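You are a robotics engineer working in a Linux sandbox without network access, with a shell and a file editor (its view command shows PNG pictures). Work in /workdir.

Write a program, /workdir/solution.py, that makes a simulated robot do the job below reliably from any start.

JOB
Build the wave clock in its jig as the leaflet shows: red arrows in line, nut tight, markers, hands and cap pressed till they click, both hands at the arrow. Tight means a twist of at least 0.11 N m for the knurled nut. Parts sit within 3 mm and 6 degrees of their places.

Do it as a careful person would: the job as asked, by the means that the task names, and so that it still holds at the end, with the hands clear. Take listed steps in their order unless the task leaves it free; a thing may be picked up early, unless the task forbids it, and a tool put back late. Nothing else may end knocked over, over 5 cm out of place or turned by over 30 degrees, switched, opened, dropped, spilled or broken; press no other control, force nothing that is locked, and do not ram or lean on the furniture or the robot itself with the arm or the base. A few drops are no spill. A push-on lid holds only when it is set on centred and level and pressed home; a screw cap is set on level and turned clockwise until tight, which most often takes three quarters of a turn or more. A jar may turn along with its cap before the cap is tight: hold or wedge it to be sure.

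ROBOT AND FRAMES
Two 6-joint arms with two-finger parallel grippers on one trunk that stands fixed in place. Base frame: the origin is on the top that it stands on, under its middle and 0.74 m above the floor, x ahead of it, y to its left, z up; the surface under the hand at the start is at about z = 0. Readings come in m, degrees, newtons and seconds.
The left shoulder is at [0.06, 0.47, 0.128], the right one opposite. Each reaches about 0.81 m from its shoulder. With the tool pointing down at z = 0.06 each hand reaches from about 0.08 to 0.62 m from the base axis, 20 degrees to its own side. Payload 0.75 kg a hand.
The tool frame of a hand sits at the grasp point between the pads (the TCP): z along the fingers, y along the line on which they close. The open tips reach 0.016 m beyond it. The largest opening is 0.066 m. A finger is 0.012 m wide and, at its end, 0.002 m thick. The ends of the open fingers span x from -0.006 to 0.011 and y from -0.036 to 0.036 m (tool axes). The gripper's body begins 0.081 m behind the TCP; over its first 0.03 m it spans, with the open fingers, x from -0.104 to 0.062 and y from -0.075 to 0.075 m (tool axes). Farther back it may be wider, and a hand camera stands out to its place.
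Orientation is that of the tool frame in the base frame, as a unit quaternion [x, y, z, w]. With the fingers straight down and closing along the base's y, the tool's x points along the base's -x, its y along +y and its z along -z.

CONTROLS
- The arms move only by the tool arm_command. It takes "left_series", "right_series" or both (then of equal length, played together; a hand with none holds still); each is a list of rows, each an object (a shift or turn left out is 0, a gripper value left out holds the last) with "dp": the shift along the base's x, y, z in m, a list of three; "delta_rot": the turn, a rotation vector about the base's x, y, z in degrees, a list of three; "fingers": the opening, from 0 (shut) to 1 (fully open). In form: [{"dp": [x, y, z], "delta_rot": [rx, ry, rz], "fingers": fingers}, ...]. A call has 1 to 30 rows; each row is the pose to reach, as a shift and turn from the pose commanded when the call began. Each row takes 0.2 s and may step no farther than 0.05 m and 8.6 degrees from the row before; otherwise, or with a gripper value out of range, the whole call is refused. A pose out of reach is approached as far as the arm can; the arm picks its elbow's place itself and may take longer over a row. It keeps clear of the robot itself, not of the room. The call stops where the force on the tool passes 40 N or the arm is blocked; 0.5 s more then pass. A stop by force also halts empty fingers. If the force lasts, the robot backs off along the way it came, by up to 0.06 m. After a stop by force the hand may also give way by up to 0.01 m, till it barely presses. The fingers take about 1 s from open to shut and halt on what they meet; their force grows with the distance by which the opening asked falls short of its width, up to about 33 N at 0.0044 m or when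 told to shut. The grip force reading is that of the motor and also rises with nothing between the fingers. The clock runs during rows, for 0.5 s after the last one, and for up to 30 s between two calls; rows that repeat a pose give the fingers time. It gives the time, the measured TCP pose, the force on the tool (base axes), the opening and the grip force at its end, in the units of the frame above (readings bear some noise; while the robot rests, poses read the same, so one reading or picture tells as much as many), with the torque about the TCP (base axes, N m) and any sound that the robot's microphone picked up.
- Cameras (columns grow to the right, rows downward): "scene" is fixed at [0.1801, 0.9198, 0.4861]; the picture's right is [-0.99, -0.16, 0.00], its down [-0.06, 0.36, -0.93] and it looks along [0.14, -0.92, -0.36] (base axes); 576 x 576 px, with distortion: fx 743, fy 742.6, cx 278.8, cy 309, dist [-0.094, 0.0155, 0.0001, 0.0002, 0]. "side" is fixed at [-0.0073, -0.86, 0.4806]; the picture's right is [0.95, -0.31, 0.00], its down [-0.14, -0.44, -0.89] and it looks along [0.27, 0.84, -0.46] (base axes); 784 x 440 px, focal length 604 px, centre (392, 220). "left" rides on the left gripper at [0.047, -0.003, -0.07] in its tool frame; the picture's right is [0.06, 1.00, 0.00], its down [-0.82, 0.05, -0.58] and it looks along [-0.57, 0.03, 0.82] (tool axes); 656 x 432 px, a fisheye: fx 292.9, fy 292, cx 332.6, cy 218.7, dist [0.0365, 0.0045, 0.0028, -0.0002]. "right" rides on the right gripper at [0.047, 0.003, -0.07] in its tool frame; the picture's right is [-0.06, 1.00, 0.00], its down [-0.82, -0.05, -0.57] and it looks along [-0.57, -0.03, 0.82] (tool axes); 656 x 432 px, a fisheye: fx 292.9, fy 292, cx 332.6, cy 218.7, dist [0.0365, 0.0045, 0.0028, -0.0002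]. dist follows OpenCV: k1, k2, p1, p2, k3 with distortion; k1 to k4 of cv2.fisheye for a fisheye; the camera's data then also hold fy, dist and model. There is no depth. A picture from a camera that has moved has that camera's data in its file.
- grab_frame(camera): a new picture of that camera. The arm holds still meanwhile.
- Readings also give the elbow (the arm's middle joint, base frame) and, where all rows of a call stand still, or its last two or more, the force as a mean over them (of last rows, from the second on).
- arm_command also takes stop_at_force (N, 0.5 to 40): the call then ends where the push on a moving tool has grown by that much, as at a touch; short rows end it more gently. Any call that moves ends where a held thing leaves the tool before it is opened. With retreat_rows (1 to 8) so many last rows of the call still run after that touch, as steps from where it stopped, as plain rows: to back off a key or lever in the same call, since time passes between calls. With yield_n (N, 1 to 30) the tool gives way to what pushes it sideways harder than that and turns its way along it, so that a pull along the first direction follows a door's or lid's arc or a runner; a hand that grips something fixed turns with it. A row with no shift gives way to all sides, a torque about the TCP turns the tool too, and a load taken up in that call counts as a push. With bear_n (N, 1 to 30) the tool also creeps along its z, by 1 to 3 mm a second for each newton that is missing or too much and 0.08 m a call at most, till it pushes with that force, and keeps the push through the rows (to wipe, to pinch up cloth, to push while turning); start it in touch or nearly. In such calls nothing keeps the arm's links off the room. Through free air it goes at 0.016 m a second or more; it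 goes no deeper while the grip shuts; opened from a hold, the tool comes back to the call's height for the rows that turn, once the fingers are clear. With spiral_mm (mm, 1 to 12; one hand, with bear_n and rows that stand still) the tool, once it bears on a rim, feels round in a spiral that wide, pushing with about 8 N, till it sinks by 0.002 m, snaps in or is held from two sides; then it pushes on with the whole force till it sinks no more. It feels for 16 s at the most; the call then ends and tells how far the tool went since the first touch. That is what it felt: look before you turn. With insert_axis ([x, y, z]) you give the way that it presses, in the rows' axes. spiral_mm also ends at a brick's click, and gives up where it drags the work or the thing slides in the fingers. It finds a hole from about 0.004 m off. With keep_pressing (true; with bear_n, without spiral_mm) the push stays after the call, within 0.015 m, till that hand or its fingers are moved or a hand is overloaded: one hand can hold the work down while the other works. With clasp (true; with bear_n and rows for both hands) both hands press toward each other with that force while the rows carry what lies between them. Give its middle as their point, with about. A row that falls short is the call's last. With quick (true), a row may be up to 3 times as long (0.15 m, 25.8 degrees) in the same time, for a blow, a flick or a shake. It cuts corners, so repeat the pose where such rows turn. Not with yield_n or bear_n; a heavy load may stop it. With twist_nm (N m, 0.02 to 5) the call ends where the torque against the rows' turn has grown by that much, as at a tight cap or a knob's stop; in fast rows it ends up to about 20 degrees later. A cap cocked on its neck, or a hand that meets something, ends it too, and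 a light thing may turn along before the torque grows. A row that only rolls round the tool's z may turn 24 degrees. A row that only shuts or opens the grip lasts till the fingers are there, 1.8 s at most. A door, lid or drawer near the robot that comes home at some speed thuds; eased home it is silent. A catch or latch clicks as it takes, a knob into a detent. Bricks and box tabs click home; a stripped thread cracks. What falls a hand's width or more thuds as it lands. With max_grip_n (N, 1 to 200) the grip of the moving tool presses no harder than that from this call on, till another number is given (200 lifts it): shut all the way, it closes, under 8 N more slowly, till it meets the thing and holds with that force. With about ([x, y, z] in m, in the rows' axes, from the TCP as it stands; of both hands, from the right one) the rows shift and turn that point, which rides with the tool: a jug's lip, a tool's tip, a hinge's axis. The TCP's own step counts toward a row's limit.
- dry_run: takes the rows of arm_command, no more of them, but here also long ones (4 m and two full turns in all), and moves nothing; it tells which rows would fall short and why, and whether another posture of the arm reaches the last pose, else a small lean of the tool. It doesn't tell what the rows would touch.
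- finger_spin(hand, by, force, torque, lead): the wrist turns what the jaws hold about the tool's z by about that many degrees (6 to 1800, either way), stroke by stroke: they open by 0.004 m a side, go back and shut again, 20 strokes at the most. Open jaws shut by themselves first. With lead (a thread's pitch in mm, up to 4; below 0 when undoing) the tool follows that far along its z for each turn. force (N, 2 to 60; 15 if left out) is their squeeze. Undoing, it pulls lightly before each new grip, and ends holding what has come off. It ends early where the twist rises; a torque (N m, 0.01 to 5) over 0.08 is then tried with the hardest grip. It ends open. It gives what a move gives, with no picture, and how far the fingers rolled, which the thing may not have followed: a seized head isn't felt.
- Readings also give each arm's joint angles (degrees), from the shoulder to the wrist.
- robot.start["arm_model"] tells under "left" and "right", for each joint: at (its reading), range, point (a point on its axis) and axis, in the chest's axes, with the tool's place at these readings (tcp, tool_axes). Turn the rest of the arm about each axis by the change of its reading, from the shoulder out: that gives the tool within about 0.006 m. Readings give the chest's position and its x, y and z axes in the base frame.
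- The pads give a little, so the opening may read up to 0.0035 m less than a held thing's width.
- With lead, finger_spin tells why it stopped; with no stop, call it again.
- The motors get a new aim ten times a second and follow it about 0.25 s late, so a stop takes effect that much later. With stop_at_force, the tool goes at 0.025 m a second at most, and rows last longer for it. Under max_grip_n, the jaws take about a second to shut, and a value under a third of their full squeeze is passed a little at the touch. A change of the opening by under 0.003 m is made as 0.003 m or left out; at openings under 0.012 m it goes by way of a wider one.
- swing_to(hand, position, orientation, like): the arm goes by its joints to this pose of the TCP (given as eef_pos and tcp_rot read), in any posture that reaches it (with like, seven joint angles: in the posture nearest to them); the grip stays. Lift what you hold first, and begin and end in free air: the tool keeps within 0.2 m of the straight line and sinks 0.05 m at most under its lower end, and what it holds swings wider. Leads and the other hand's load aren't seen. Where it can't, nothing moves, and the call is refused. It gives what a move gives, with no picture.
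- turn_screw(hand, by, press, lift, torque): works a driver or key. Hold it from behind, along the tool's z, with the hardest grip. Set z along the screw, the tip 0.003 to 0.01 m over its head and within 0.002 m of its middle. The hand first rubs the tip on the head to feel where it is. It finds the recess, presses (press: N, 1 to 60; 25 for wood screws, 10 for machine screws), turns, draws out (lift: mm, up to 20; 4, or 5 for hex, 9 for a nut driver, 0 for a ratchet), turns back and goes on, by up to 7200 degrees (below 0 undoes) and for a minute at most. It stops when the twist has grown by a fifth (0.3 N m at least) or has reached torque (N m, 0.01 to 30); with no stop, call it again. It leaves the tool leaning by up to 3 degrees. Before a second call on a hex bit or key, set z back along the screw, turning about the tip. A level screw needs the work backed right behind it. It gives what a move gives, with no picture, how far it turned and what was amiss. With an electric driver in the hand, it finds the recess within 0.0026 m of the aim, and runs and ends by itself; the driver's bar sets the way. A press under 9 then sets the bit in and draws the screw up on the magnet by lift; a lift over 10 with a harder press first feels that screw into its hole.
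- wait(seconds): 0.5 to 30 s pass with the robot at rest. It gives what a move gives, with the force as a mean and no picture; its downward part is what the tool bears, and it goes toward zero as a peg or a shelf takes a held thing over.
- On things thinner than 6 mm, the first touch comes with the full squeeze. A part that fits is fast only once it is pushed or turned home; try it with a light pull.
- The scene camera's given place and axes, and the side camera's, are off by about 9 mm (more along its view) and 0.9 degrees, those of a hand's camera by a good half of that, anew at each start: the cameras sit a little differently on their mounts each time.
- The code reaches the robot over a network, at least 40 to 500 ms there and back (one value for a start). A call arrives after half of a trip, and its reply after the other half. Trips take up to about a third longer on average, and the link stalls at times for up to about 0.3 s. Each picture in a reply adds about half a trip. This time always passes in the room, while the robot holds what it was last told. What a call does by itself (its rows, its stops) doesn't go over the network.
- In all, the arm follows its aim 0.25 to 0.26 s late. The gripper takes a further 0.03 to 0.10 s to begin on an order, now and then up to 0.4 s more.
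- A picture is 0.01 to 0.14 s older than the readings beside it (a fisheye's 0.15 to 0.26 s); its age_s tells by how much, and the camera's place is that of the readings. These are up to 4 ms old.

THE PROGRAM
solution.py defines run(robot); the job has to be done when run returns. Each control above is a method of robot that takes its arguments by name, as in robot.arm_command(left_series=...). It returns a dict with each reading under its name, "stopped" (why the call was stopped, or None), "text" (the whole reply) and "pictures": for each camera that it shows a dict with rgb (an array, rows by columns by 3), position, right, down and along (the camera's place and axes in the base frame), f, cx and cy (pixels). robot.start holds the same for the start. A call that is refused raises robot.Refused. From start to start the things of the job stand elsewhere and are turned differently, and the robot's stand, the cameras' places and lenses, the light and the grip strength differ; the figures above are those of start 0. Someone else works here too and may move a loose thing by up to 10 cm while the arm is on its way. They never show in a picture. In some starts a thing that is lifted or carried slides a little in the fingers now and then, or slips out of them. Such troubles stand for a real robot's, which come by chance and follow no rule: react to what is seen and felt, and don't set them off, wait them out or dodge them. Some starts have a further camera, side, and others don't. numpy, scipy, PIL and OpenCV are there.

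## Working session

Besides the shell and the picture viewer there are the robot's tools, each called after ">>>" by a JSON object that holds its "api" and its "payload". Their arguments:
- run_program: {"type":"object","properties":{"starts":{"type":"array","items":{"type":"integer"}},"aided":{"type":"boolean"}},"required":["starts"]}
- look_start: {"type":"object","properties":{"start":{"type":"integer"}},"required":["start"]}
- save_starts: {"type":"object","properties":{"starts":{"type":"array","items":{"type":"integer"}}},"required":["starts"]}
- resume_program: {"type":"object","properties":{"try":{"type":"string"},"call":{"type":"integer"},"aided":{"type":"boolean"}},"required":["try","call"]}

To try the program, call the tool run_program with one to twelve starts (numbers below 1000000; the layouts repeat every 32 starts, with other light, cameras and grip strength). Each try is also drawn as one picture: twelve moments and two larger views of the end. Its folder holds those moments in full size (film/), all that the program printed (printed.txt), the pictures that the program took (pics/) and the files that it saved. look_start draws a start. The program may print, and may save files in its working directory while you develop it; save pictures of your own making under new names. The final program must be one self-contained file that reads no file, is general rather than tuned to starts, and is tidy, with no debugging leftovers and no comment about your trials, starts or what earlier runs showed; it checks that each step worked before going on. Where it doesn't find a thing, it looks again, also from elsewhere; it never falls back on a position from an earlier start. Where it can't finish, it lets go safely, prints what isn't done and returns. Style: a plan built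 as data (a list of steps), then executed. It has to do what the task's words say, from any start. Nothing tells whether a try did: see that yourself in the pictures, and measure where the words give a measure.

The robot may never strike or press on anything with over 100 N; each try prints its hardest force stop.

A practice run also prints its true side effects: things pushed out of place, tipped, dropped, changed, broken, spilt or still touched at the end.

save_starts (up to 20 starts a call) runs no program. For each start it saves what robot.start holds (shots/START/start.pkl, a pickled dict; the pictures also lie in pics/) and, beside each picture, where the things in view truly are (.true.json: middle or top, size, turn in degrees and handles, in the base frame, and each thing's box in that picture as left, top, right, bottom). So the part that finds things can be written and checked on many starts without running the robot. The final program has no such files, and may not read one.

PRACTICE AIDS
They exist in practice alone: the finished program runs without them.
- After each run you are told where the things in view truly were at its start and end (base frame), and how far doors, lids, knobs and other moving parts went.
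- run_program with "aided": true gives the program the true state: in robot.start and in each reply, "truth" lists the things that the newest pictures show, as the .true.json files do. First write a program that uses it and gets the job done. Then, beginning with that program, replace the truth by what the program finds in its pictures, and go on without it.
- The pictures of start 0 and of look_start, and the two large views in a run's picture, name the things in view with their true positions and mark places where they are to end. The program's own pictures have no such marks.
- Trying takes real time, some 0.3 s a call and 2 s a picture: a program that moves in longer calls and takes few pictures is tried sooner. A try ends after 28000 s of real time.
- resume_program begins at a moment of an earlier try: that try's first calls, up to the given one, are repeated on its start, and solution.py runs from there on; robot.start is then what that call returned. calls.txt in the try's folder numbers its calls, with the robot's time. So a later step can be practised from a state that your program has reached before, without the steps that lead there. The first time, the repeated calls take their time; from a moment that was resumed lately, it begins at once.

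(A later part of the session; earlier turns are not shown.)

```bash
cd /workdir/src; cat j_handling.py
```

```text
# ---------------------------------------------------------------- taking and carrying parts

# A landmark counts as seen in its place if this share of its edges is found.
SEEN = 0.4
DEPTHS = (0.006, 0.0045, 0.0035, 0.0025, 0.0015, 0.0005, -0.0005)
# The room that a hand should keep at its sides and below it: what is wished for first, what just suffices last.
MARGINS = ((0.003, 0.0009), (0.0007, 0.0009), (0.0007, -0.0001))
# How far a part may be tipped when it is let go of on the table. From an angle at which it cannot rest, it falls back to the one before.
RELEASE_TILTS = {LARGE: (0, 44, 90, 108), SMALL: (0, 90, 108), CAP: (0, 20, 90, 108)}
SPINS = [level([0, 0, 0], yaw) for yaw in range(0, 360, 15)]


def hold(kind, pitch, depth, yaw=0.0):
    """A part's pose in the tool's frame when the fingertips reach depth beyond its middle."""
    R = attitude(yaw, pitch)
    return Pose(Z * kind.height / 2 - R @ [PAD_MIDDLE, 0, TIP - depth], R).inverse()


def grip_yaws(kind):
    """From which sides a part may be gripped. A clock hand's hub has eight flats and turns in the fingers unless it is held by them."""
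    return (22.5, -22.5, 157.5, -157.5) if kind in HANDS else (0, 90, 180, 270) if kind is MOVEMENT else (0,)


def spun(kind, pose):
    """The poses that are all the same to a part."""
    return [pose] if kind in POINTED else [pose @ spin for spin in SPINS]


def opening_for(kind):
    return min(FULL_OPENING, kind.width + 0.013)


def strain(arm, tool, most_lean=46.0):
    """How awkward a pose near a surface is for an arm; infinite if it will not do."""
    lean = np.degrees(np.arccos(np.clip(-tool.R[2, 2], -1, 1)))
    q = arm.joints(tool) if lean < most_lean and abs(tool.R[2, 1]) < 0.12 else None
    if not in_range(q) or q[2] < 42 or max(abs(q[3]), abs(q[5])) > 150:
        return np.inf
    return (lean / 20) ** 2 + (max(0, 68 - q[2]) / 14) ** 2 + (q[3] / 60) ** 2 + (max(0, 40 - abs(q[4])) / 12) ** 2 + (q[5] / 100) ** 2


@dataclass
class Load:
    """What a hand holds: the part, its pose in the tool's frame, its goal in the frame of the place named base, and the tool's pose when it took it."""
    part: Part
    held: Pose
    base: str
    goal: Pose
    final: bool = True
    origin: Pose = None
    setbacks: int = 0

    def points(self):
        return self.held(np.vstack([solid[::len(solid) // 16 + 1] for solid in self.part.kind.solids]))


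class Handler(Stock):
    """Takes parts from wherever they lie and brings them to where they are wanted."""

    def fits_in(self, tool, opening, solids, aside, below):
        """Whether the hand keeps these margins from the solids."""
        points = hand_points(opening)
        return gap(solids, tool.shifted(Z * aside)(points), 0.04 * (TIP - points[:, 2])) > aside + below

    def deepest_grips(self, arm, ranked, grip, solids, aside, below):
        """For each depth of grip, the least awkward of the ranked poses of a part at which the hand fits in, open and shut."""
        kind, best = grip.args[0], {}
        depths = [depth for depth in DEPTHS[::-1] if depth + kind.height / 2 > 0.0009]
        for cost, pose in ranked:
            if self.headroom(arm, pose @ grip(0.003).inverse()) < 0.012:
                continue
            for depth in (depth for depth in depths if depth not in best):
                tool = pose @ grip(depth).inverse()
                if not self.fits_in(tool, opening_for(kind), solids, aside, below) or not self.fits_in(tool, kind.width - 0.002, solids, 0.0007, below):
                    break
                best[depth] = cost, pose
            if len(best) == len(depths) or (best and cost > min(best.values(), key=lambda pair: pair[0])[0] + 1.5):
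                break
        return best

    def passable(self, arm, *tools):
        """Whether an arm has routes to just above one tool pose after the other."""
        stops = [arm.pose] + [tool.shifted(Z * 0.02) for tool in tools]
        return all(self.route(arm, a, b) for a, b in zip(stops, stops[1:]))

    def plan_move(self, part, base, goals, final=True, taken_as=None):
        """The arm, its pose at the part and the load with which a loose part is best taken to one of the goals; None if there is no way."""
        kind, place = part.kind, self.places[base]
        solids, options = self.solids([part]) + part.solids()[1:], []
        fitting_lean = 11 if kind in HANDS else 31
        for arm, pitch, yaw in itertools.product(self.arms.values(), range(-180, 180, 5), grip_yaws(kind)):
            tool, ends = hold(kind, pitch, 0.003, yaw).inverse(), []
            for poses, most_lean in ((spun(kind, taken_as or part.pose), 57), ((place @ goal for goal in goals), fitting_lean if final else 57)):
                costs = ((strain(arm, pose @ tool, most_lean), pose) for pose in poses)
                ends.append(sorted((pair for pair in costs if pair[0] < np.inf), key=lambda pair: pair[0]))
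                if not ends[-1]:
                    break
            else:
                options.append((ends[0][0][0] + ends[1][0][0], arm, partial(hold, kind, pitch, yaw=yaw), ends))
        options.sort(key=lambda option: option[0])
        for margins in MARGINS:
            best = (np.inf, None)
            for bound, arm, grip, (sources, targets) in options:
                if bound >= best[0] or (best[1] and bound > options[0][0] + 4):
                    break
                takes = self.deepest_grips(arm, sources, grip, solids, *margins)
                for depth, (cost, goal) in (self.deepest_grips(arm, targets, grip, solids, *margins) if takes else {}).items():
                    cost += takes[depth][0] + (DEPTHS[0] - depth) / 0.0012 if depth in takes else np.inf
                    if cost < best[0] and self.passable(arm, takes[depth][1] @ grip(depth).inverse(), goal @ grip(depth).inverse()):
                        best = cost, (arm, takes[depth][1] @ grip(depth).inverse(), Load(part, grip(depth), base, place.inverse() @ goal, final))
            if best[1]:
                return best[1]
        return None

    def nearest_arm(self, point):
        return min(self.arms.values(), key=lambda arm: norm(point - SHOULDER[arm.side]) - 0.1 * (arm is self.right))

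    def close_views(self, point, distance=0.15, arm=None):
        return list(self.looks(arm or self.nearest_arm(point), point, distance, 2, CLOSE_VIEWS, 20))

    def inspect(self, part):
        """Looks closely at a loose part and at what lies round it; tells whether it is still there, and searches nearby if not."""
        middle = part.middle
        pictures = self.close_views(middle, 0.19 if part.kind in POINTED else 0.15)
        for name in BOARDS:
            if self.on_board(name, middle) and self.refit(name, pictures) < SEEN:
                self.find_again(name)
        self.take_stock(pictures, middle, 0.055)
        if self.missing(part.kind):
            self.take_stock(list(self.looks(self.nearest_arm(middle), middle, 0.27, 4, WIDE_VIEWS, 8)), middle, 0.14)
        return part in self.parts

    def locate(self, kind, near):
        """A loose part of this kind, freshly inspected; the bench is searched if none is known."""
        for _ in range(KIT[kind] + 2):
            if not self.loose(kind):
                self.survey([kind])
            if not self.loose(kind):
                break
            part = min(self.loose(kind), key=lambda part: norm(part.middle - near))
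            if self.inspect(part):
                return part
        raise Setback(f'no {kind.name} was found')

    def refit(self, name, pictures):
        """Brings a landmark's place up to date with pictures; gives the share of its edges that they show."""
        old, shape = self.places[name], SHAPES[name]
        if name == 'dial':
            taken = {hour: part for hour in HOURS for part in self.parts if norm(old(dial_hole(hour)) - part.pose.p) < 0.012}
            marked = [hour for hour, part in taken.items() if part.fitted and part.kind is SMALL]
            shape = partial(shape, hours=[hour for hour in HOURS if hour not in taken], centre=False, marked=marked)
        best = None
        for yaw in (0, 3, -3, 6, -6, 9, -9):
            fit = fit_shape(shape, old.turned(Z * yaw), (2, 2, 0.3, 0.1, 0.1, 1.5), list(map(self.view, pictures)))
            if best is None or fit.support > best.support + 0.15:
                best = fit
            if best.support > 0.6:
                break
        if best.support > SEEN and best.count >= 25:
            self.shift(name, level([*best.pose.p[:2], old.p[2]], best.pose.yaw))
        return best.support

    def find_again(self, name):
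        """Searches for a landmark that has been moved."""
        if name == self.clock_base and any(part.fitted for part in self.parts):
            raise Setback('the clock is not seen in its place')
        self.shift(name, self.find_landmark(name)[0])
        self.refit(name, self.close_views(self.places[name].p, 0.2))

    def shift(self, name, pose):
        """Puts a landmark, and what it carries, at a new pose."""
        change, self.places[name] = pose @ self.places[name].inverse(), pose
        if name == self.clock_base:
            for part in self.parts:
                part.pose = change @ part.pose if part.fitted else part.pose

    def take(self, arm, tool, load):
        """Picks up a part with the tool at the given pose, as corrected by a last look."""
        part, kind = load.part, load.part.kind
        self.travel(arm, tool.shifted(Z * 0.02), opening=opening_for(kind), rest=STILL)
        swivel = 2 if kind in POINTED or 10 < part.pose.tilt < 170 else 0.01
        starts = [part.pose.shifted(by) for by in (0 * X, *0.003 * heading(np.arange(0, 360, 90.0)))]
        views = [self.view(arm.look())]
        fit = best_fit(kind, starts, (2, 2, 0.01, 0.01, 0.01, swivel), views, 0.003)
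        if fit.support > 0.45:
            tool, part.pose = fit.pose @ part.pose.inverse() @ tool, fit.pose
        elif likeness(kind, part.pose, views) < 0.25:
            raise Setback(f'the {kind.name} is no longer where it was seen')
        arm.settle(tool.shifted(Z * 0.02), 0.001, 0.002)
        arm.go(tool, step=0.007)
        arm.settle(tool, 0.001, 0.0008, 3)
        if (tool(PINCH) - part.pose.p)[2] > max(0, kind.height - 0.0025):
            arm.go(tool.shifted(-Z * 0.001), free=False)
        self.parts.remove(part)
        if not self.grip(arm, kind, 0.0 if load.final else 0.006):
            self.let_go(arm)
            raise Setback(f'the {kind.name} was not gripped')
        load.held.p += (arm.pose.inverse() @ tool @ load.held).p * [1, 0, 1] - load.held.p * [1, 0, 1]
        arm.load, load.origin = load, tool
        arm.go(tool.shifted(Z * 0.02), step=0.008)

    def grip(self, arm, kind, askew):
        """Shuts the fingers, anew if they stay wider than the part by more than askew; tells whether they hold it."""
        for _ in range(3):
            arm.fingers(0, 6, max_grip_n=6 if kind is RUBBER else 200)
            if arm.width < kind.width + askew:
                return arm.width > kind.width - 0.005
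            arm.fingers(min(FULL_OPENING, arm.width + 0.005), 4)
        return False

    def let_go(self, arm, rise=0.025):
        """Opens the fingers, a little at first, and lifts them clear."""
        width = arm.load.part.kind.width if arm.load else arm.width
        arm.fingers(min(FULL_OPENING, width + 0.003), 2)
        arm.fingers(min(FULL_OPENING, width + 0.011), 2)
        arm.load = None
        arm.go(arm.pose.shifted(Z * rise), step=0.009, free=False)

    def check_grip(self, arm):
        kind = arm.load.part.kind
        if arm.width < kind.width - 0.005:
            arm.load = None
            raise Setback(f'the {kind.name} has slipped out of the fingers')

    def measure_load(self, arm, picture):
        """Finds how the part sits between the fingers; it may have slid or turned. Tells whether the picture shows it."""
        load, kind = arm.load, arm.load.part.kind
        self.check_grip(arm)
        up = unit(load.held.R[:, 2] * [1, 0, 1])
        frame = Pose(load.held.p, np.column_stack([np.cross(Y, up), Y, up]))
        views = [(picture, self.cal.camera(picture).at(frame.inverse() @ self.cal.mount(arm.side)))]
        start, down = frame.inverse() @ load.held, -(arm.pose.R @ frame.R)[2]
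        sigma = (0.4, 0.3, 4, 0.3, 0.4 if kind is MOVEMENT else 1.5, 0.6 if kind in HANDS else 0.3)
        fit = best_fit(kind, [start.shifted(down * slide) for slide in (0, 0.0035, 0.007, -0.0035, -0.007)], sigma, views, 0.003)
        if fit.support > 0.4:
            load.held = frame @ fit.pose
        return fit.support > 0.4

    def aim(self, arm):
        """The tool pose that puts the load at its goal."""
        return self.places[arm.load.base] @ arm.load.goal @ arm.load.held.inverse()

    def deliver(self, arm, above):
        """Brings the load over its goal, where both are measured once more; gives the tool pose that puts it there."""
        self.travel(arm, self.aim(arm).shifted(Z * above), rest=STILL)
        base, picture = arm.load.base, arm.look()
        self.measure_load(arm, picture)
        if base in SHAPES and self.refit(base, [picture]) < SEEN / 2:
            if self.refit(base, self.close_views(self.places[base].p, 0.2, arm)) < SEEN:
                self.find_again(base)
            self.travel(arm, self.aim(arm).shifted(Z * above))
        return self.aim(arm)

    def set_down(self, arm):
        """Leaves the load at its goal as a loose part."""
        part, tool = arm.load.part, self.deliver(arm, 0.02)
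        arm.settle(tool.shifted(Z * 0.007), 0.0007 if arm.load.base == 'rack' else 0.003, 0.0015)
        arm.lower(tool, 0.002)
        part.pose = self.places[arm.load.base] @ arm.load.goal
        self.let_go(arm)
        self.parts.append(part)

    def occupied(self, without):
        """What a part that is laid on the table has to keep clear of."""
        return self.solids([without])[1:] + self.tall_solids() + [pillar(self.places['jig'].p, 2 * DIAL_RADIUS + 0.02, 0.06), pillar([0, 0, 0], 0.17, 1)]

    def free_spots(self, without):
        """Bare places on the table that both arms reach."""
        spots = np.array([[x, y, 0] for x in np.arange(0.04, 0.46, 0.015) for y in np.arange(-0.24, 0.25, 0.015)])
        room = np.min([solid.distance(spots + Z * 0.004) for solid in self.occupied(without)], axis=0)
        merit = 4 * np.minimum(room, 0.045) - np.maximum(0.55, np.max([norm((spots - SHOULDER[side])[:, :2]) for side in SIDES], axis=0))
        for _ in range(3):
            spot = spots[merit.argmax()]
            merit[norm(spots - spot) < 0.04] = -9
            yield spot

    def staging_goals(self, part):
        """Where a part can be put so that it is easier to fit, best first: upright in the rack or on the table, else less tipped, else better turned."""
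        kind, rack, tilt = part.kind, self.places['rack'], part.pose.tilt
        if kind is SMALL and (tilt > 10 or norm((part.middle - self.places['jig'].p)[:2]) < JIG_RADIUS + 0.04):
            room = {tuple(hole): min(0.06, *(norm(other.middle - rack(hole)) for other in self.parts)) for hole in RACK_HOLES}
            yield 'rack', [Pose(hole + Z * 0.0015) @ spin for hole in sorted(room, key=room.get)[-4:] if room[hole] > 0.02 for spin in SPINS]
        occupied, corners, better = self.occupied(part), np.vstack(kind.solids), []
        for wanted, spot in itertools.product((wanted for wanted in RELEASE_TILTS.get(kind, (0,)) if wanted < tilt + 10), self.free_spots(part)):
            goals = [kind.resting(spot + Z * 0.0003, spin.R @ turn(Y * wanted * sign)) for spin in SPINS for sign in {1, -1 if wanted else 1}]
            goals = [goal for goal in goals if gap(occupied, goal(corners)) > 0.008]
            if wanted <= max(0, tilt - 10):
                better += goals
            elif self.plan_move(part, 'table', goals, False):
                goals = [goal for goal in goals if self.plan_move(part, 'table', [pose for pose in better if norm(pose.p - spot) < 0.02], False, goal)]
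            yield 'table', goals

    def restage(self, part):
        """Puts a part where it is easier to fit. One that cannot be taken across its axis is at least moved, taken like a ball."""
        ways = ((base, goals, None) for base, goals in self.staging_goals(part))
        if part.pose.tilt > 10 and part.kind not in POINTED:
            ball = level(part.middle - Z * part.kind.height / 2)
            lift = ball.p[2] - self.floor(ball.p) + 0.001
            ways = itertools.chain(ways, (('table', spun(part.kind, level(spot + Z * lift)), ball) for spot in self.free_spots(part)))
        for base, goals, taken_as in ways:
            move = self.plan_move(part, base, goals, False, taken_as)
            if move:
                self.take(*move)
                return self.set_down(move[0])
        raise Setback(f'the {part.kind.name} lies where no hand can take it')

    def lay_aside(self, arm):
        """Stands the load on a free place on the table, however it sits in the fingers."""
        load, solids = arm.load, self.solids()
        load.part.pose = arm.pose @ load.held
        for base, goals in self.staging_goals(load.part):
            tools = [goal @ load.held.inverse() for goal in goals if base == 'table']
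            for tool in sorted((tool for tool in tools if strain(arm, tool, 57) < np.inf), key=partial(strain, arm, most_lean=57)):
                tool = tool.shifted(Z * max(0, 0.0015 - tool(hand_points(arm.width))[:, 2].min()))
                if self.fits_in(tool, opening_for(load.part.kind), solids, 0.003, 0) and self.headroom(arm, tool) > 0.012:
                    load.base, load.goal, load.final = base, tool @ load.held, False
                    return self.set_down(arm)
        raise Setback(f'there is no room to lay the {load.part.kind.name} aside')

    def fetch(self, kind, base, goal):
        """The arm that holds a part of this kind such that it can be brought to the goal."""
        for arm in self.arms.values():
            if arm.load and arm.load.final:
                return arm
            if arm.load:
                self.set_down(arm)
        part = self.locate(kind, self.places[base](goal.p))
        for _ in range(7):
            move = self.plan_move(part, base, spun(kind, goal))
            if move:
                self.take(*move)
                return move[0]
            self.restage(part)
            part = self.locate(kind, part.middle)
        raise Setback(f'no hand can bring the {kind.name} to its place')

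    def tips_on(self, point, opening, without=()):
        """The arm and the tool pose with which the fingertips best rest on a point from above."""
        solids, options = self.solids(without), []
        for arm, pitch, yaw in itertools.product((arm for arm in self.arms.values() if not arm.load), range(0, 31, 6), range(0, 360, 15)):
            R = attitude(yaw, pitch)
            tool = Pose(point - R @ [0.0086 if pitch else 0.0036, 0, TIP], R)
            options.append((strain(arm, tool) + norm(arm.pose.p - tool.p) * 10 + norm(turn_of(arm.pose.R @ R.T)) / 40, arm, tool))
        for cost, arm, tool in sorted(options, key=lambda option: option[0]):
            if cost < np.inf and self.fits_in(tool.shifted(Z * 0.002), opening, solids, 0, 0.0009) and self.headroom(arm, tool) > 0.012:
                return arm, tool
        raise Setback(f'no hand can press on {point.round(3)}')

    def bear(self, arm, tool, at, forces, lowest):
        """Pushes down with one force after the other, until something snaps home or the tool has sunk to the lowest height."""
        clicks = sum(self.clicks)
        for force in forces:
            arm.push(tool, force * np.array([0.5, 0.7, 0.85, 1, 1, 1]), at)
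            if sum(self.clicks) > clicks or arm.cut_short or arm.pose.p[2] < lowest:
                return

    def press(self, point, opening, forces, above=0.012, without=()):
        """Presses down on a point with the fingertips and lifts them off again; gives how much higher they came to rest."""
        arm, tool = self.tips_on(point, opening, without)
        over, at = tool.shifted(Z * above), tool.inverse()(point)
        if norm(arm.pose.p - over.p) < 0.03 and norm(turn_of(arm.pose.R @ over.R.T)) < 10:
            arm.go(over, step=0.015)
        else:
            self.travel(arm, over)
        arm.fingers(opening, 4, max_grip_n=200)
        arm.settle(over, 0.001, 0.003)
        arm.go(tool.shifted(Z * 0.001), step=0.006, free=False)
        self.bear(arm, tool, at, forces, tool.p[2] - 0.004)
        height, here = arm.pose.p[2] - tool.p[2], Pose([*arm.pose.p[:2], tool.p[2]], tool.R)
        arm.push(here, (4, 0), at)
        if arm.width > opening + 0.003:
            arm.fingers(arm.width + 0.008)
        arm.go(here.shifted(Z * above), step=0.01, free=False)
        return height
```

```bash
cd /workdir/src; sed -n 1,290p k_job.py
```

```text
# ---------------------------------------------------------------- the job

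MOVEMENT_TOP, SHOULDER_TOP, PIN_TOP = (POCKET_FLOOR + z for z in (0.016, 0.032, 0.0545))
FACE = POST_TOP + DIAL_THICKNESS
DIAL = Kind('dial', 'steel', DIAL_THICKNESS, DIAL_THICKNESS, [drum(2000 * DIAL_RADIUS, -6, 0)[k::4] for k in range(4)])
DIAL_LEAN = 6.5
# The dial's rim is gripped at one of so many places, a notch apart.
NOTCHES, NOTCH = 72, 5.0
PRESSES = (12, 20, 26, 31)
NUT_SEAT, NUT_TWIST = FACE + BRASS.height, 0.22
SEATS, CAP_DOME = {HOUR: 0.0637, MINUTE: 0.0722, CAP: 0.0801}, 0.003
# A push-fit part that has sunk to less than this above its seat has found its way in.
ENTRIES = {LARGE: 0.0043, SMALL: 0.0043, HOUR: 0.0065, MINUTE: 0.0063, CAP: 0.004}
# Where it is set down, one try after the other: millimetres from its seat towards the arm's shoulder, and across that.
PECKS = ((0.7, 0), (0.2, 0), (1.3, 0), (0.7, 0), (1.2, 0.4), (1.2, -0.4))
MARKER_ORDER = (12, 3, 6, 9, 1, 2, 4, 5, 7, 8, 10, 11)
ASKEW, ATTEMPTS = 6, 6


def drawn_back(tool):
    return tool.shifted(-0.048 * unit(tool.R[:, 2] * [1, 1, 0]))


class Job(Handler):
    """The leaflet's steps. Each raises Setback unless it has seen or felt that it worked."""
    clock_base = 'jig'

    def fitted(self, kind):
        return next(part for part in self.parts if part.kind is kind and part.fitted)

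    def on_shaft(self, z):
        """The pose on the shaft at a height, facing the arrows."""
        base, jig = self.places[self.clock_base], self.places['jig']
        return level([*(base if self.clock_base == 'dial' else self.fitted(MOVEMENT).pose).p[:2], z], jig.yaw + wrap(base.yaw - jig.yaw) / 2)

    def fetch_for_shaft(self, kind, z):
        return self.fetch(kind, self.clock_base, self.places[self.clock_base].inverse() @ self.on_shaft(z))

    def record(self, part, pose):
        part.pose, part.fitted = pose, True
        self.parts.append(part)

    def take_in_bench(self):
        self.survey(KIT, self.scenes())

    def fit_movement(self):
        """Dips one corner into the pocket, slides it against the walls and lays the movement flat."""
        arm = self.fetch(MOVEMENT, 'jig', level(Z * (POCKET_FLOOR + 0.0015)))
        self.deliver(arm, 0.025)
        part, held, seat = arm.load.part, arm.load.held, self.places['jig'] @ level(Z * POCKET_FLOOR)
        corner = np.array([-0.028, -0.028 * SENSE[arm.side], 0])
        inward = seat.R @ unit(-corner)

        def tool(tipped, inset):
            return seat.turned(np.cross(inward, Z) * 5.5 * tipped, seat(corner)).shifted(inward * inset + Z * 0.0005) @ held.inverse()

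        for _ in range(3):
            arm.settle(tool(1, 0.004).shifted(Z * 0.011), 0.0008, 0.003)
            arm.go(tool(1, 0.004), step=0.003, free=False)
            arm.follow([arm.yielding(tool(1, 0.004 - 0.0065 * k), -k * (inward + Z), held(corner)) for k in (0.25, 0.5, 0.75, 1, 1)], free=False)
            arm.follow([arm.yielding(tool(1 - k, -0.002), -0.6 * inward - (1 + 3 * k) * Z, held.p) for k in (0.2, 0.4, 0.6, 0.8, 1, 1)], free=False)
            if (arm.pose @ held).p[2] < POCKET_FLOOR + 0.004:
                break
            arm.go(arm.pose.shifted(Z * 0.012), step=0.006, free=False)
            self.deliver(arm, 0.025)
            held, seat = arm.load.held, self.places['jig'] @ level(Z * POCKET_FLOOR)
        else:
            raise Setback('the movement does not go into the pocket')
        arm.go(arm.pose, free=False)
        self.let_go(arm, 0.04)
        part.pose = seat
        self.parts.append(part)
        views = list(map(self.view, self.close_views(seat(Z * 0.02), 0.18, arm)))
        fits = [fit_part(SHAFT, seat.shifted(Z * lift), (2, 2, 3, 3, 3, 0.01), views) for lift in (0, 0.005)]
        part.pose = max(fits, key=lambda fit: fit.count).pose
        if max(fit.support for fit in fits) < 0.5 or abs(part.pose.p[2] - POCKET_FLOOR) > 0.002 or part.pose.tilt > 2.5:
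            raise Setback('the movement does not lie flat in the pocket')
        part.pose, part.fitted = fit_part(SHAFT, level([*part.pose.p[:2], POCKET_FLOOR], seat.yaw), (1, 1, 0.5, 0.01, 0.01, 0.01), views, 0.002).pose, True

    def thread(self, kind, z):
        """Lowers a part over the shaft to the height z and lets go of it there."""
        arm = self.fetch_for_shaft(kind, z)
        part, tool = arm.load.part, self.deliver(arm, PIN_TOP + 0.014 - z)
        arm.settle(tool.shifted(Z * (PIN_TOP + 0.005 - z)), 0.0006, 0.0015)
        arm.go(tool.shifted(Z * 0.004), step=0.005, free=False)
        arm.lower(tool, 0.004)
        self.check_grip(arm)
        if arm.pose.p[2] - tool.p[2] > 0.004:
            raise Setback(f'the {kind.name} does not go over the shaft')
        self.let_go(arm, 0.015)
        self.record(part, self.on_shaft(z))

    def tamp(self, kind, seat):
        """Presses a washer down round the shaft, which also tells how high it sits."""
        washer = self.fitted(kind)
        washer.pose = self.on_shaft(seat)
        if self.press(washer.pose(Z * kind.height), 0.013, [8], 0.014, [self.fitted(MOVEMENT)]) > 0.004:
            raise Setback(f'the {kind.name} does not sit on its seat')

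    def clear_jig(self):
        """Takes away the loose parts that the dial would cover."""
        jig = self.places['jig'].p
        self.take_stock(list(self.looks(self.right, jig, 0.24, 4 if any(map(self.missing, KIT)) else 2, VIEWS, 20)), jig, DIAL_RADIUS + 0.04)
        for _ in range(10):
            for arm in self.arms.values():
                if arm.load:
                    self.set_down(arm)
            covered = [part for part in self.loose() if norm((part.middle - jig)[:2]) < DIAL_RADIUS + 0.025]
            if not covered:
                return
            if self.inspect(covered[0]):
                self.restage(covered[0])
        raise Setback('the jig could not be cleared')

    def dial_over_seat(self, held, height):
        """The left tool's pose that holds the dial at a height over its seat, its far side leaning down."""
        tool = self.on_shaft(FACE) @ held.inverse()
        return tool.turned(np.cross(Z, unit(tool.R[:, 2])) * DIAL_LEAN, self.on_shaft(FACE).p).shifted(Z * height)

    def dial_carry(self, tool, held):
        """The tool poses that carry the dial from its stand to above its seat."""
        start, end = tool.shifted(Z * 0.08) @ held, self.dial_over_seat(held, 0.06) @ held
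        return [start.towards(end, part) @ held.inverse() for part in (0, 0.25, 0.5, 0.75, 1)]

    def room_along(self, poses, low):
        """How much room the open left hand has on its way through these poses. Nearness to a joint's end or to the arm's own foot counts too."""
        arm, hand = self.left, hand_points(FULL_OPENING)
        if not all(map(arm.reaches, poses)):
            return -1.0
        q = np.array([arm.joints(pose) for pose in poses])
        if np.abs(np.diff(q, axis=0)).max() > 55:
            return -1.0
        room = min((q[:, 2].min() - 30) / 1000, (np.abs(q[:, 4]).min() - 10) / 700, (JOINT_RANGE[:, 1] - q).min() / 400, (q - JOINT_RANGE[:, 0]).min() / 400)
        for pose, joints in zip(poses, q):
            if room > 0:
                tool, points, _ = forward('left', joints)
                from_foot = norm((np.vstack([points[3], tool(hand)]) - SHOULDER['left'])[:, :2])
                room = min(room, from_foot[0] - 0.153, from_foot.min() - 0.133, self.headroom(arm, pose) - 0.008,
                           gap(low, pose(hand)), gap(low, *limb_balls(self.cal, 'left', joints)))
        return room

    def rim_grips(self):
        """For each way of pinching the dial's rim, and notch by notch round it: the left tool's pose, the dial's pose in it, and the room here and at the jig."""
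        dial, low = self.places['dial'], self.solids(['dial'])[1:]
        for skew, roll in itertools.product((0, 15, -15, 30, -30, 45, -45), (90, -90)):
            first = Pose(dial.p + 0.092 * X + Z * 0.0205, attitude(180 + skew, 80, roll))
            tools = [first.turned(Z * NOTCH * k, dial.p) for k in range(NOTCHES)]
            helds = [tool.inverse() @ dial.shifted(Z * 0.0235).turned(unit(np.cross(Z, tool.R[:, 2])) * 10, tool.p) for tool in tools]
            ends = [self.dial_over_seat(held, 0.011) for held in helds]
            here = [self.room_along([tool, drawn_back(tool)], [solid for solid in low if solid is not self.stand]) for tool in tools]
            there = [self.room_along([end, drawn_back(end)], low) for end in ends]
            yield tools, helds, np.minimum(here, 0.016) - abs(skew) / 15000, np.minimum(there, 0.016) - abs(skew) / 15000

    def best_carry(self, grips, notches):
        """The room, the tool's pose and the dial's pose in it for the best way to the jig once the dial has been turned by so many notches."""
        low, rim, best = self.solids(['dial'])[1:], np.vstack(DIAL.solids), (0.0, None, None)
        options = [(min(here[k], there[(k - notches) % NOTCHES]), tools[k], helds[(k - notches) % NOTCHES]) for tools, helds, here, there in grips for k in range(NOTCHES)]
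        for room, tool, held in sorted(options, key=lambda option: -option[0]):
            if room <= best[0]:
                break
            poses = self.dial_carry(tool, held)
            room = min(room, self.room_along(poses, low), *(gap(self.tall_solids(), (pose @ held)(rim)) for pose in poses))
            if room > best[0]:
                best = room, tool, held
        return best

    def plan_dial_move(self):
        """The left tool's pose at the dial's rim, the dial's pose in it, and by how much to turn the dial where it lies; 0 if it can go to the jig as it is."""
        grips, best, wanted = list(self.rim_grips()), (-1.0, None), 0
        for notches in sorted(range(-NOTCHES // 2, NOTCHES // 2), key=abs):
            toll = 0.003 * bool(notches) + 0.0002 * abs(notches)
            if 0.012 - toll > best[0]:
                room, tool, held = self.best_carry(grips, notches)
                if tool and min(room, 0.012) - toll > best[0]:
                    best, wanted = (min(room, 0.012) - toll, (tool, held, 0)), notches
        if wanted:
            best = (0.0, None)
            for (tools, helds, here, _), k, count in itertools.product(grips, range(NOTCHES), range(1, abs(wanted) + 1)):
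                room = here.take(k + np.sign(wanted) * np.arange(count + 1), mode='wrap').min()
                if room > 0 and min(room, 0.012) * count ** 0.5 > best[0]:
                    best = min(room, 0.012) * count ** 0.5, (tools[k], helds[k], np.sign(wanted) * count * NOTCH)
        if not best[1]:
            raise Setback('the left hand finds no way to take the dial to the jig')
        return best[1]

    def pinch_dial(self, tool, held):
        """Slides the open left hand over the dial's rim and shuts it, which lifts that side."""
        arm, dial = self.left, self.places['dial']
        self.travel(arm, drawn_back(tool).shifted(Z * 0.03), opening=FULL_OPENING, rest=STILL)
        seen = fit_shape(dial_shape, dial, (2, 2, 0.3, 0.1, 0.1, 1.5), [self.view(arm.look())])
        if seen.support < 0.25 or norm(seen.pose.p - dial.p) > 0.006:
            raise Setback('the dial is no longer where it was seen')
        arm.settle(drawn_back(tool), 0.001, 0.0015)
        arm.go(tool, step=0.01, free=False)
        arm.fingers(0, 8, max_grip_n=200)
        if not 0.003 < arm.width < 0.009:
            self.release_dial(dial)
            raise Setback('the dial was not gripped')
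        arm.load, arm.doubt = Load(Part(DIAL, self.places.pop('dial')), held, 'jig', Pose(), origin=tool), 1.0

    def take_dial(self):
        """Takes the dial to above the jig. Where the wrist cannot turn it far enough on the way, it is first turned on its stand."""
        arm = self.left
        for _ in range(6):
            if self.refit('dial', self.close_views(self.places['dial'].p, 0.2, arm)) < SEEN:
                self.find_again('dial')
            dial, (tool, held, angle) = self.places['dial'], self.plan_dial_move()
            self.pinch_dial(tool, held)
            if not angle:
                return arm.go(*self.dial_carry(tool, held), step=0.02)
            arc = [tool.turned(Z * angle * part, dial.p) for part in (0, 0.5, 1)]
            try:
                arm.go(*(pose.shifted(Z * 0.02) for pose in arc), step=0.01)
                arm.settle(arc[-1].shifted(Z * 0.02), 0.0015, 0.003)
                arm.go(arc[-1], step=0.005, free=False)
            finally:
                self.release_dial(level(dial.p, (arm.pose @ held).yaw))
        raise Setback('the dial could not be turned on its stand')

    def release_dial(self, pose):
        """Lowers the dial's near rim on the opening finger, so that it comes to lie at the pose, and draws the hand back."""
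        arm = self.left
        for opening in (0.012, 0.024, 0.038, 0.052, FULL_OPENING):
            arm.fingers(opening, 2)
        arm.load, self.places['dial'] = None, pose
        arm.go(drawn_back(arm.pose), step=0.01, free=False)

    def sight_dial(self, starts, pictures, reach):
        """The dial's pose, level or not, as the pictures show it near the first of these poses that fits."""
        shape, views = partial(dial_shape, centre=False), list(map(self.view, pictures))
        for start in starts:
            fit = fit_shape(shape, fit_shape(shape, start, (6, 6, 6, 3, 3, 4), views, reach).pose, (2, 2, 2, 1, 1, 3), views, 0.004)
            if fit.support > 0.5:
                return fit.pose
        raise Setback('the dial is not where it should be')

    def lay_dial(self):
        """The left hand holds the dial by its rim; the right camera guides it over the shaft and on to the posts."""
        left, right, load = self.left, self.right, self.left.load
        left.settle(self.dial_over_seat(load.held, 0.06), 0.003, 0.003)
        self.check_grip(left)
        in_the_way = [pillar(centre - Z * 0.08, 0.12, 0.16) for centre in (*limb_balls(self.cal, 'left', left.q)[0], left.pose(-Z * 0.06))]
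        viewpoints = self.viewpoints(right, self.on_shaft(PIN_TOP).p, 0.21, [(pitch, roll, 0) for pitch in (0, 12, -12, 24) for roll in (0, 60, -60)])
        viewpoint = next((pose for pose in viewpoints if gap(in_the_way, pose(hand_points(FULL_OPENING))) > 0.01 and pose.p[2] > 0.16), None)
        if viewpoint is None:
            raise Setback('the right camera cannot watch the dial')
        right.go(right.pose.shifted(Z * max(0, viewpoint.p[2] - right.pose.p[2])), viewpoint, rest=STILL)
        for height, within in ((0.06, 0.01), (0.042, 0.001), (0.0165, 0.0005)):
            for _ in range(6):
                left.go(self.dial_over_seat(load.held, height), step=0.007, rest=STILL, free=height > 0.02)
                swivels = [(left.pose @ load.held).turned(Z * angle, left.pose(PINCH)) for angle in (0, 7, -7, 14, -14, 21, -21, 28, -28)]
                seen = self.sight_dial(swivels, [right.look()], 0.012 if height > 0.05 else 0.004)
                load.held = left.pose.inverse() @ seen
                if norm((seen(-Z * 0.003) - self.on_shaft(0).p)[:2]) < within:
                    break
        left.go(self.dial_over_seat(load.held, 0.0095), step=0.003, rest=STILL, free=False)
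        self.release_dial(self.on_shaft(FACE))
        self.travel(left, REST['left'], alone=False)

    def dial_is_home(self):
        """Looks whether the dial lies flat on the posts, over the shaft, with its arrow in line."""
        seat = self.on_shaft(FACE)
        if self.left.load or norm(self.places['dial'].p - seat.p) > 0.05:
            return False
        seen = self.sight_dial([seat.turned(Z * yaw) for yaw in (0, 6, -6, 12, -12)], self.close_views(seat.p, 0.2, self.right), 0.008)
        self.places['dial'] = level([*seen.p[:2], FACE], seen.yaw)
        return abs(seen.p[2] - FACE) < 0.002 and seen.tilt < 1.5 and abs(wrap(seen.yaw - seat.yaw)) < 3

    def fit_dial(self):
        if not self.left.load and 'dial' not in self.places:
            raise Setback('the dial has been dropped')
        if not self.dial_is_home():
            if not self.left.load:
                self.take_dial()
            self.lay_dial()
            if not self.dial_is_home():
                raise Setback('the dial does not lie right on its posts')
        self.clock_base = 'dial'
        self.fitted(MOVEMENT).pose = self.on_shaft(POCKET_FLOOR)

    def see(self, kind, seat, arm=None):
        """How a part that should have this pose on the dial shows in close views."""
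        pictures = self.close_views(seat.p, 0.17 if kind in POINTED else 0.15, arm)
        self.refit('dial', pictures)
        starts = [seat.shifted(Z * lift).turned(Z * yaw) for lift in (-0.003, 0, 0.003, 0.007) for yaw in (range(-49, 50, 7) if kind in POINTED else (0,))]
        return best_fit(kind, starts, (1.5, 1.5, 3, 1, 1, 4 if kind in POINTED else 0.01), list(map(self.view, pictures)))

    def nut_holds(self, arm):
```

```bash
cd /workdir/src; sed -n 291,545p k_job.py
```

```text
        """Turns the gripped nut on by small steps; tells whether it took the full twist twice running."""
        twists = []
        while len(twists) < 3 or (len(twists) < 12 and max(twists[-2:]) > 0.08):
            arm.send([arm.command.turned(arm.command.R[:, 2] * roll, arm.command(PINCH)) for roll in (1.5, 3, 3, 3, 3)])
            twists.append(arm.twist)
            if len(twists) > 1 and min(twists[-2:]) > NUT_TWIST:
                return True
        return False

    def tighten_nut(self):
        """Runs the nut down stroke by stroke, bearing on it so that the clock stays still, until it takes the twist."""
        nut, arm = self.fitted(NUT), self.left
        self.refit('dial', self.close_views(nut.pose.p, 0.15, arm))
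        nut.pose = self.on_shaft(nut.pose.p[2])
        yaw, opening = bearing(nut.pose.p - SHOULDER['left']), opening_for(NUT)

        def tool(roll, push=0):
            R = attitude(yaw, 0, roll)
            return arm.yielding(Pose([*nut.pose.p[:2], max(nut.pose.p[2] + 0.0015, NUT_SEAT + 0.0022)] - R @ PINCH, R), -Z * push, PINCH)

        for _ in range(24):
            if norm(arm.pose(PINCH) - nut.pose.p) > 0.02:
                self.travel(arm, tool(-120).shifted(Z * 0.03), opening=opening)
                arm.settle(tool(-120).shifted(Z * 0.012), 0.001, 0.002)
            else:
                arm.go(arm.pose.shifted(Z * 0.005), tool(-120).shifted(Z * 0.005), step=0.005)
            arm.go(tool(-120), step=0.004)
            arm.settle(tool(-120), 0.001, 0.001, 4)
            arm.fingers(0, 4, max_grip_n=200)
            arm.follow([tool(-120, 6)], free=False)
            arm.follow([tool(roll, 6) for roll in np.linspace(-112, 88, 26)] + [tool(88, 4)], free=False, twist_nm=0.07)
            tight, width = (arm.cut_short or arm.twist > 0.1) and self.nut_holds(arm), arm.width
            arm.follow([arm.pose], opening, free=False)
            if abs(width - NUT.width) > 0.004:
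                raise Setback('the fingers have lost the nut')
            nut.pose.p[2] = max(NUT_SEAT, nut.pose.p[2] - 0.00045)
            if tight:
                break
        else:
            raise Setback('the nut does not get tight')
        arm.go(arm.pose.shifted(Z * 0.035), step=0.01, free=False)
        if min(nut.pose.p[2], self.see(NUT, nut.pose, arm).pose.p[2]) > NUT_SEAT + 0.002:
            raise Setback('the nut has stuck before it was down on its washer')
        nut.pose = self.on_shaft(NUT_SEAT)
        self.check_arrows()

    def check_arrows(self):
        if abs(wrap(self.places['dial'].yaw - self.places['jig'].yaw)) > ASKEW:
            raise Setback('the red arrows are not in line')

    def miss(self, arm):
        """How far the load is from its goal."""
        return (arm.pose @ arm.load.held).p - (self.places[arm.load.base] @ arm.load.goal).p

    def rub(self, arm, tool, inward, number):
        """Rubs a clock hand to and fro, row by row, over the step on which it hangs. The thinner spindle in its bore keeps it from straying."""
        across = np.cross(Z, inward)
        fast, slow = (3 * inward, 0.8 * across) if number % 3 == 2 else (3 * across, 2.2 * inward)
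        forces = [fast * np.sin(3 * np.pi * part) + slow * part * (-1) ** number - 3.5 * Z for part in np.linspace(-1, 1, 25)]
        arm.follow([arm.yielding(tool, force, arm.load.held.p) for force in [-2 * Z, *forces, -3.5 * Z]], free=False)

    def feel_for_seat(self, arm, clear):
        """Sets the load down lightly, from the height clear above its goal, until it sinks in; in the end it also feels round."""
        kind, clicks = arm.load.part.kind, sum(self.clicks)
        entry, inward = ENTRIES[kind], unit((SHOULDER[arm.side] - self.aim(arm).p) * [1, 1, 0])
        for number, (inset, offset) in enumerate(PECKS):
            tool = self.aim(arm).shifted((inset * inward + offset * np.cross(Z, inward)) * MM)
            low = tool.shifted(Z * (entry - 0.0015))
            if number:
                arm.go(Pose([*arm.pose.p[:2], tool.p[2] + clear], tool.R), step=0.003, free=False)
            arm.settle(tool.shifted(Z * clear), 0.0004, 0.0012)
            arm.follow((arm.way(arm.pose, low, 0.002) or []) + [arm.yielding(low, -Z * force, arm.load.held.p) for force in (1, 2)], free=False)
            for count in range(6 if kind in HANDS else 0):
                if entry < self.miss(arm)[2] < entry + 0.0045:
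                    self.rub(arm, tool.shifted(Z * entry), inward, count)
            if kind not in HANDS and number > 3 and self.miss(arm)[2] > entry:
                arm.send([arm.command] * 5, bear_n=10, spiral_mm=3 if kind.peg else 2, insert_axis=[0, 0, -1])
            self.check_grip(arm)
            if sum(self.clicks) > clicks or self.miss(arm)[2] < entry:
                return
        raise Setback(f'the {kind.name} does not find its way in')

    def push_in(self, arm, clear):
        """Finds the load's way in and pushes it home, or as far as the grip will bear."""
        load, tool, clicks = arm.load, self.aim(arm), sum(self.clicks)
        self.feel_for_seat(arm, clear)
        if sum(self.clicks) == clicks and norm(self.miss(arm)[:2]) < 0.004:
            self.bear(arm, Pose([*arm.pose.p[:2], tool.p[2]], tool.R), load.held.p, PRESSES, tool.p[2] + 0.0002)
            arm.push(Pose(arm.pose.p, tool.R), (8, 5, 3, 3), load.held.p)
        if sum(self.clicks) == clicks:
            self.measure_load(arm, arm.look())
            if self.miss(arm)[2] > ENTRIES[load.part.kind] + 0.0007 or norm(self.miss(arm)[:2]) > 0.0045:
                raise Setback(f'the {load.part.kind.name} has not gone in')
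        self.let_go(arm)
        self.record(load.part, self.places[load.base] @ load.goal)

    def push_fits(self):
        return [part for part in self.parts if part.fitted and part.kind in PUSH_FITS]

    def press_home(self):
        """Presses on the push-fit parts with the fingertips, the latest first, until there has been a click for each.

        A part that neither clicks nor is felt at its proper height counts as loose again.
        """
        parts = self.push_fits()
        for part in parts[::-1]:
            if sum(self.clicks) < len(parts) and (part.kind.peg or part is parts[-1]):
                if not part.kind.peg:
                    self.sight_on_shaft(part.kind, ENTRIES[part.kind])
                height = self.press(part.pose(Z * (part.kind.height + CAP_DOME * (part.kind is CAP))), 0.006 * (part.kind in HANDS), PRESSES)
                if sum(self.clicks) < len(parts) and abs(height) > 0.0015:
                    part.pose, part.fitted = part.pose.shifted(Z * max(height, 0)), False
                    raise Setback(f'the {part.kind.name} has not clicked home')
        if sum(self.clicks) < len(parts):
            print('All parts are felt to be home, though one was not heard to click.')
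        self.clicks[:] = [len(parts)]

    def vacant(self, kind, seat):
        return not any(part.fitted and part.kind is kind and norm(part.pose.p - seat.p) < 0.01 for part in self.parts)

    def fit_markers(self, hours):
        """Sees to it that there is a marker clicked in at each of these hours."""
        for hour in hours:
            kind, seat = SMALL if hour % 3 else LARGE, level(dial_hole(hour))
            if self.vacant(kind, self.places['dial'] @ seat):
                arm = self.fetch(kind, 'dial', seat)
                self.deliver(arm, 0.02)
                self.push_in(arm, kind.peg + 0.003)
        self.press_home()

    def sight_on_shaft(self, kind, highest):
        """Sees that a hand or the cap sits on the shaft, at most so far above its seat, and points right. Else, if it has not clicked, it counts as loose."""
        part, seat = self.fitted(kind), self.on_shaft(SEATS[kind])
        seen = self.see(kind, seat)
        miss, askew = seen.pose.p - seat.p, abs(wrap(seen.pose.yaw - seat.yaw)) * (kind in HANDS)
        loose = sum(self.clicks) < len(self.push_fits())
        if seen.support < 0.3 or norm(miss[:2]) > 0.003 or miss[2] > highest or askew > ASKEW - 2 * loose:
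            if loose:
                part.pose, part.fitted = seen.pose, False
            raise Setback(f'the {kind.name} is not seen on its spindle, pointing right')

    def fit_on_shaft(self, kind):
        """Presses a hand or the cap on to its spindle."""
        seat = SEATS[kind]
        self.fit_markers(MARKER_ORDER)
        if self.vacant(kind, self.on_shaft(seat)):
            arm = self.fetch_for_shaft(kind, seat)
            self.deliver(arm, PIN_TOP + 0.014 - seat)
            self.push_in(arm, PIN_TOP + 0.004 - seat)
        self.press_home()
        self.sight_on_shaft(kind, 0.0025)

    def check_clock(self):
        """Looks the finished clock over."""
        pictures = list(self.looks(self.left, self.on_shaft(FACE).p, 0.22, 3, CLOSE_VIEWS, 20))
        if self.refit('dial', pictures) < SEEN:
            raise Setback('the dial is not seen in its place')
        self.check_arrows()
        for part in (part for part in self.parts if part.kind in (MINUTE, CAP)):
            fit = fit_part(part.kind, part.pose, (1, 1, 1.5, 0.5, 0.5, 2), list(map(self.view, pictures)))
            if fit.support < 0.3 or norm(fit.pose.p - part.pose.p) > 0.003 or (part.kind is MINUTE and abs(wrap(fit.pose.yaw - self.places['dial'].yaw)) > ASKEW):
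                raise Setback(f'the {part.kind.name} is not seen in its place')

    def back_off(self, arm):
        """Draws a hand away from what it may be touching; its load it keeps."""
        if arm.load and arm.width < arm.load.part.kind.width - 0.005:
            arm.load = None
        if gap(self.solids(), arm.pose(hand_points(arm.width))) < 0.02:
            if not arm.load:
                arm.fingers(min(FULL_OPENING, arm.width + 0.011))
            arm.go(drawn_back(arm.pose) if arm.pose.tilt < 115 and not arm.load else arm.pose.shifted(Z * 0.03), step=0.008, free=False)

    def recover(self):
        """After a setback, brings both hands clear, gives up a grip that keeps failing and looks for whatever has got lost."""
        for arm in self.arms.values():
            with suppress(Setback):
                self.back_off(arm)
            if arm.load and arm.load.part.kind is not DIAL:
                arm.load.setbacks += 1
                if arm.load.setbacks > 1:
                    self.put_back(arm)
        lost = list(filter(self.missing, KIT))
        if lost and self.parts and not any(arm.load for arm in self.arms.values()):
            self.survey(lost)

    def put_back(self, arm):
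        """Gets rid of the load: a push-fit part is laid aside, any other goes back to where it was taken from."""
        part, origin = arm.load.part, arm.load.origin
        if part.kind is DIAL:
            arm.go(*self.dial_carry(origin, arm.load.held)[::-1], origin, step=0.015, free=False)
            self.release_dial(part.pose)
        elif part.kind in PUSH_FITS:
            self.measure_load(arm, arm.look())
            self.lay_aside(arm)
        else:
            self.travel(arm, origin.shifted(Z * 0.02))
            arm.settle(origin.shifted(Z * 0.008), 0.0007, 0.0015)
            arm.lower(origin, 0.002)
            self.let_go(arm)
            self.parts.append(part)

    def stand_down(self):
        """Lets go of everything and takes both arms away from the work."""
        for arm in sorted(self.arms.values(), key=lambda arm: bool(arm.load)):
            with suppress(Setback):
                self.back_off(arm)
                if arm.load:
                    self.put_back(arm)
                self.travel(arm, REST[arm.side], alone=False, opening=FULL_OPENING)

    def attempt(self, action):
        """Carries out one step, trying again after a setback; tells whether it worked."""
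        for number in range(ATTEMPTS):
            try:
                if number:
                    self.recover()
                action()
                return True
            except Setback as setback:
                print(f'Setback: {setback}.')
        return False

    def plan(self):
        """The steps, in the leaflet's order, each as a name and an action."""
        steps = [('cameras placed against the fingers', self.learn_fingers),
                 ('left arm calibrated', self.calibrate_left),
                 ('right arm calibrated', self.calibrate_right),
                 ('parts found', self.take_in_bench),
                 ('movement in the pocket', self.fit_movement),
                 ('rubber washer on the shaft', partial(self.thread, RUBBER, MOVEMENT_TOP + 0.006)),
                 ('rubber washer down', partial(self.tamp, RUBBER, MOVEMENT_TOP)),
                 ('room for the dial', self.clear_jig),
                 ('dial on the posts, arrows in line', self.fit_dial),
                 ('brass washer on the shaft', partial(self.thread, BRASS, FACE + 0.006)),
                 ('brass washer down', partial(self.tamp, BRASS, FACE)),
                 ('nut on the shaft', partial(self.thread, NUT, SHOULDER_TOP)),
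                 ('nut tight', self.tighten_nut)]
        steps += [(f'marker clicked in at {hour}', partial(self.fit_markers, MARKER_ORDER[:k + 1])) for k, hour in enumerate(MARKER_ORDER)]
        steps += [(f'{kind.name} clicked on', partial(self.fit_on_shaft, kind)) for kind in (HOUR, MINUTE, CAP)]
        return steps + [('clock looked over', self.check_clock)]


def run(robot):
    job = Job(robot)
    steps = job.plan()
    try:
        while steps and job.attempt(steps[0][1]):
            steps.pop(0)
    finally:
        job.stand_down()
    print('Not done: ' + '; '.join(name for name, _ in steps) + '.' if steps else 'The clock is built.')
```

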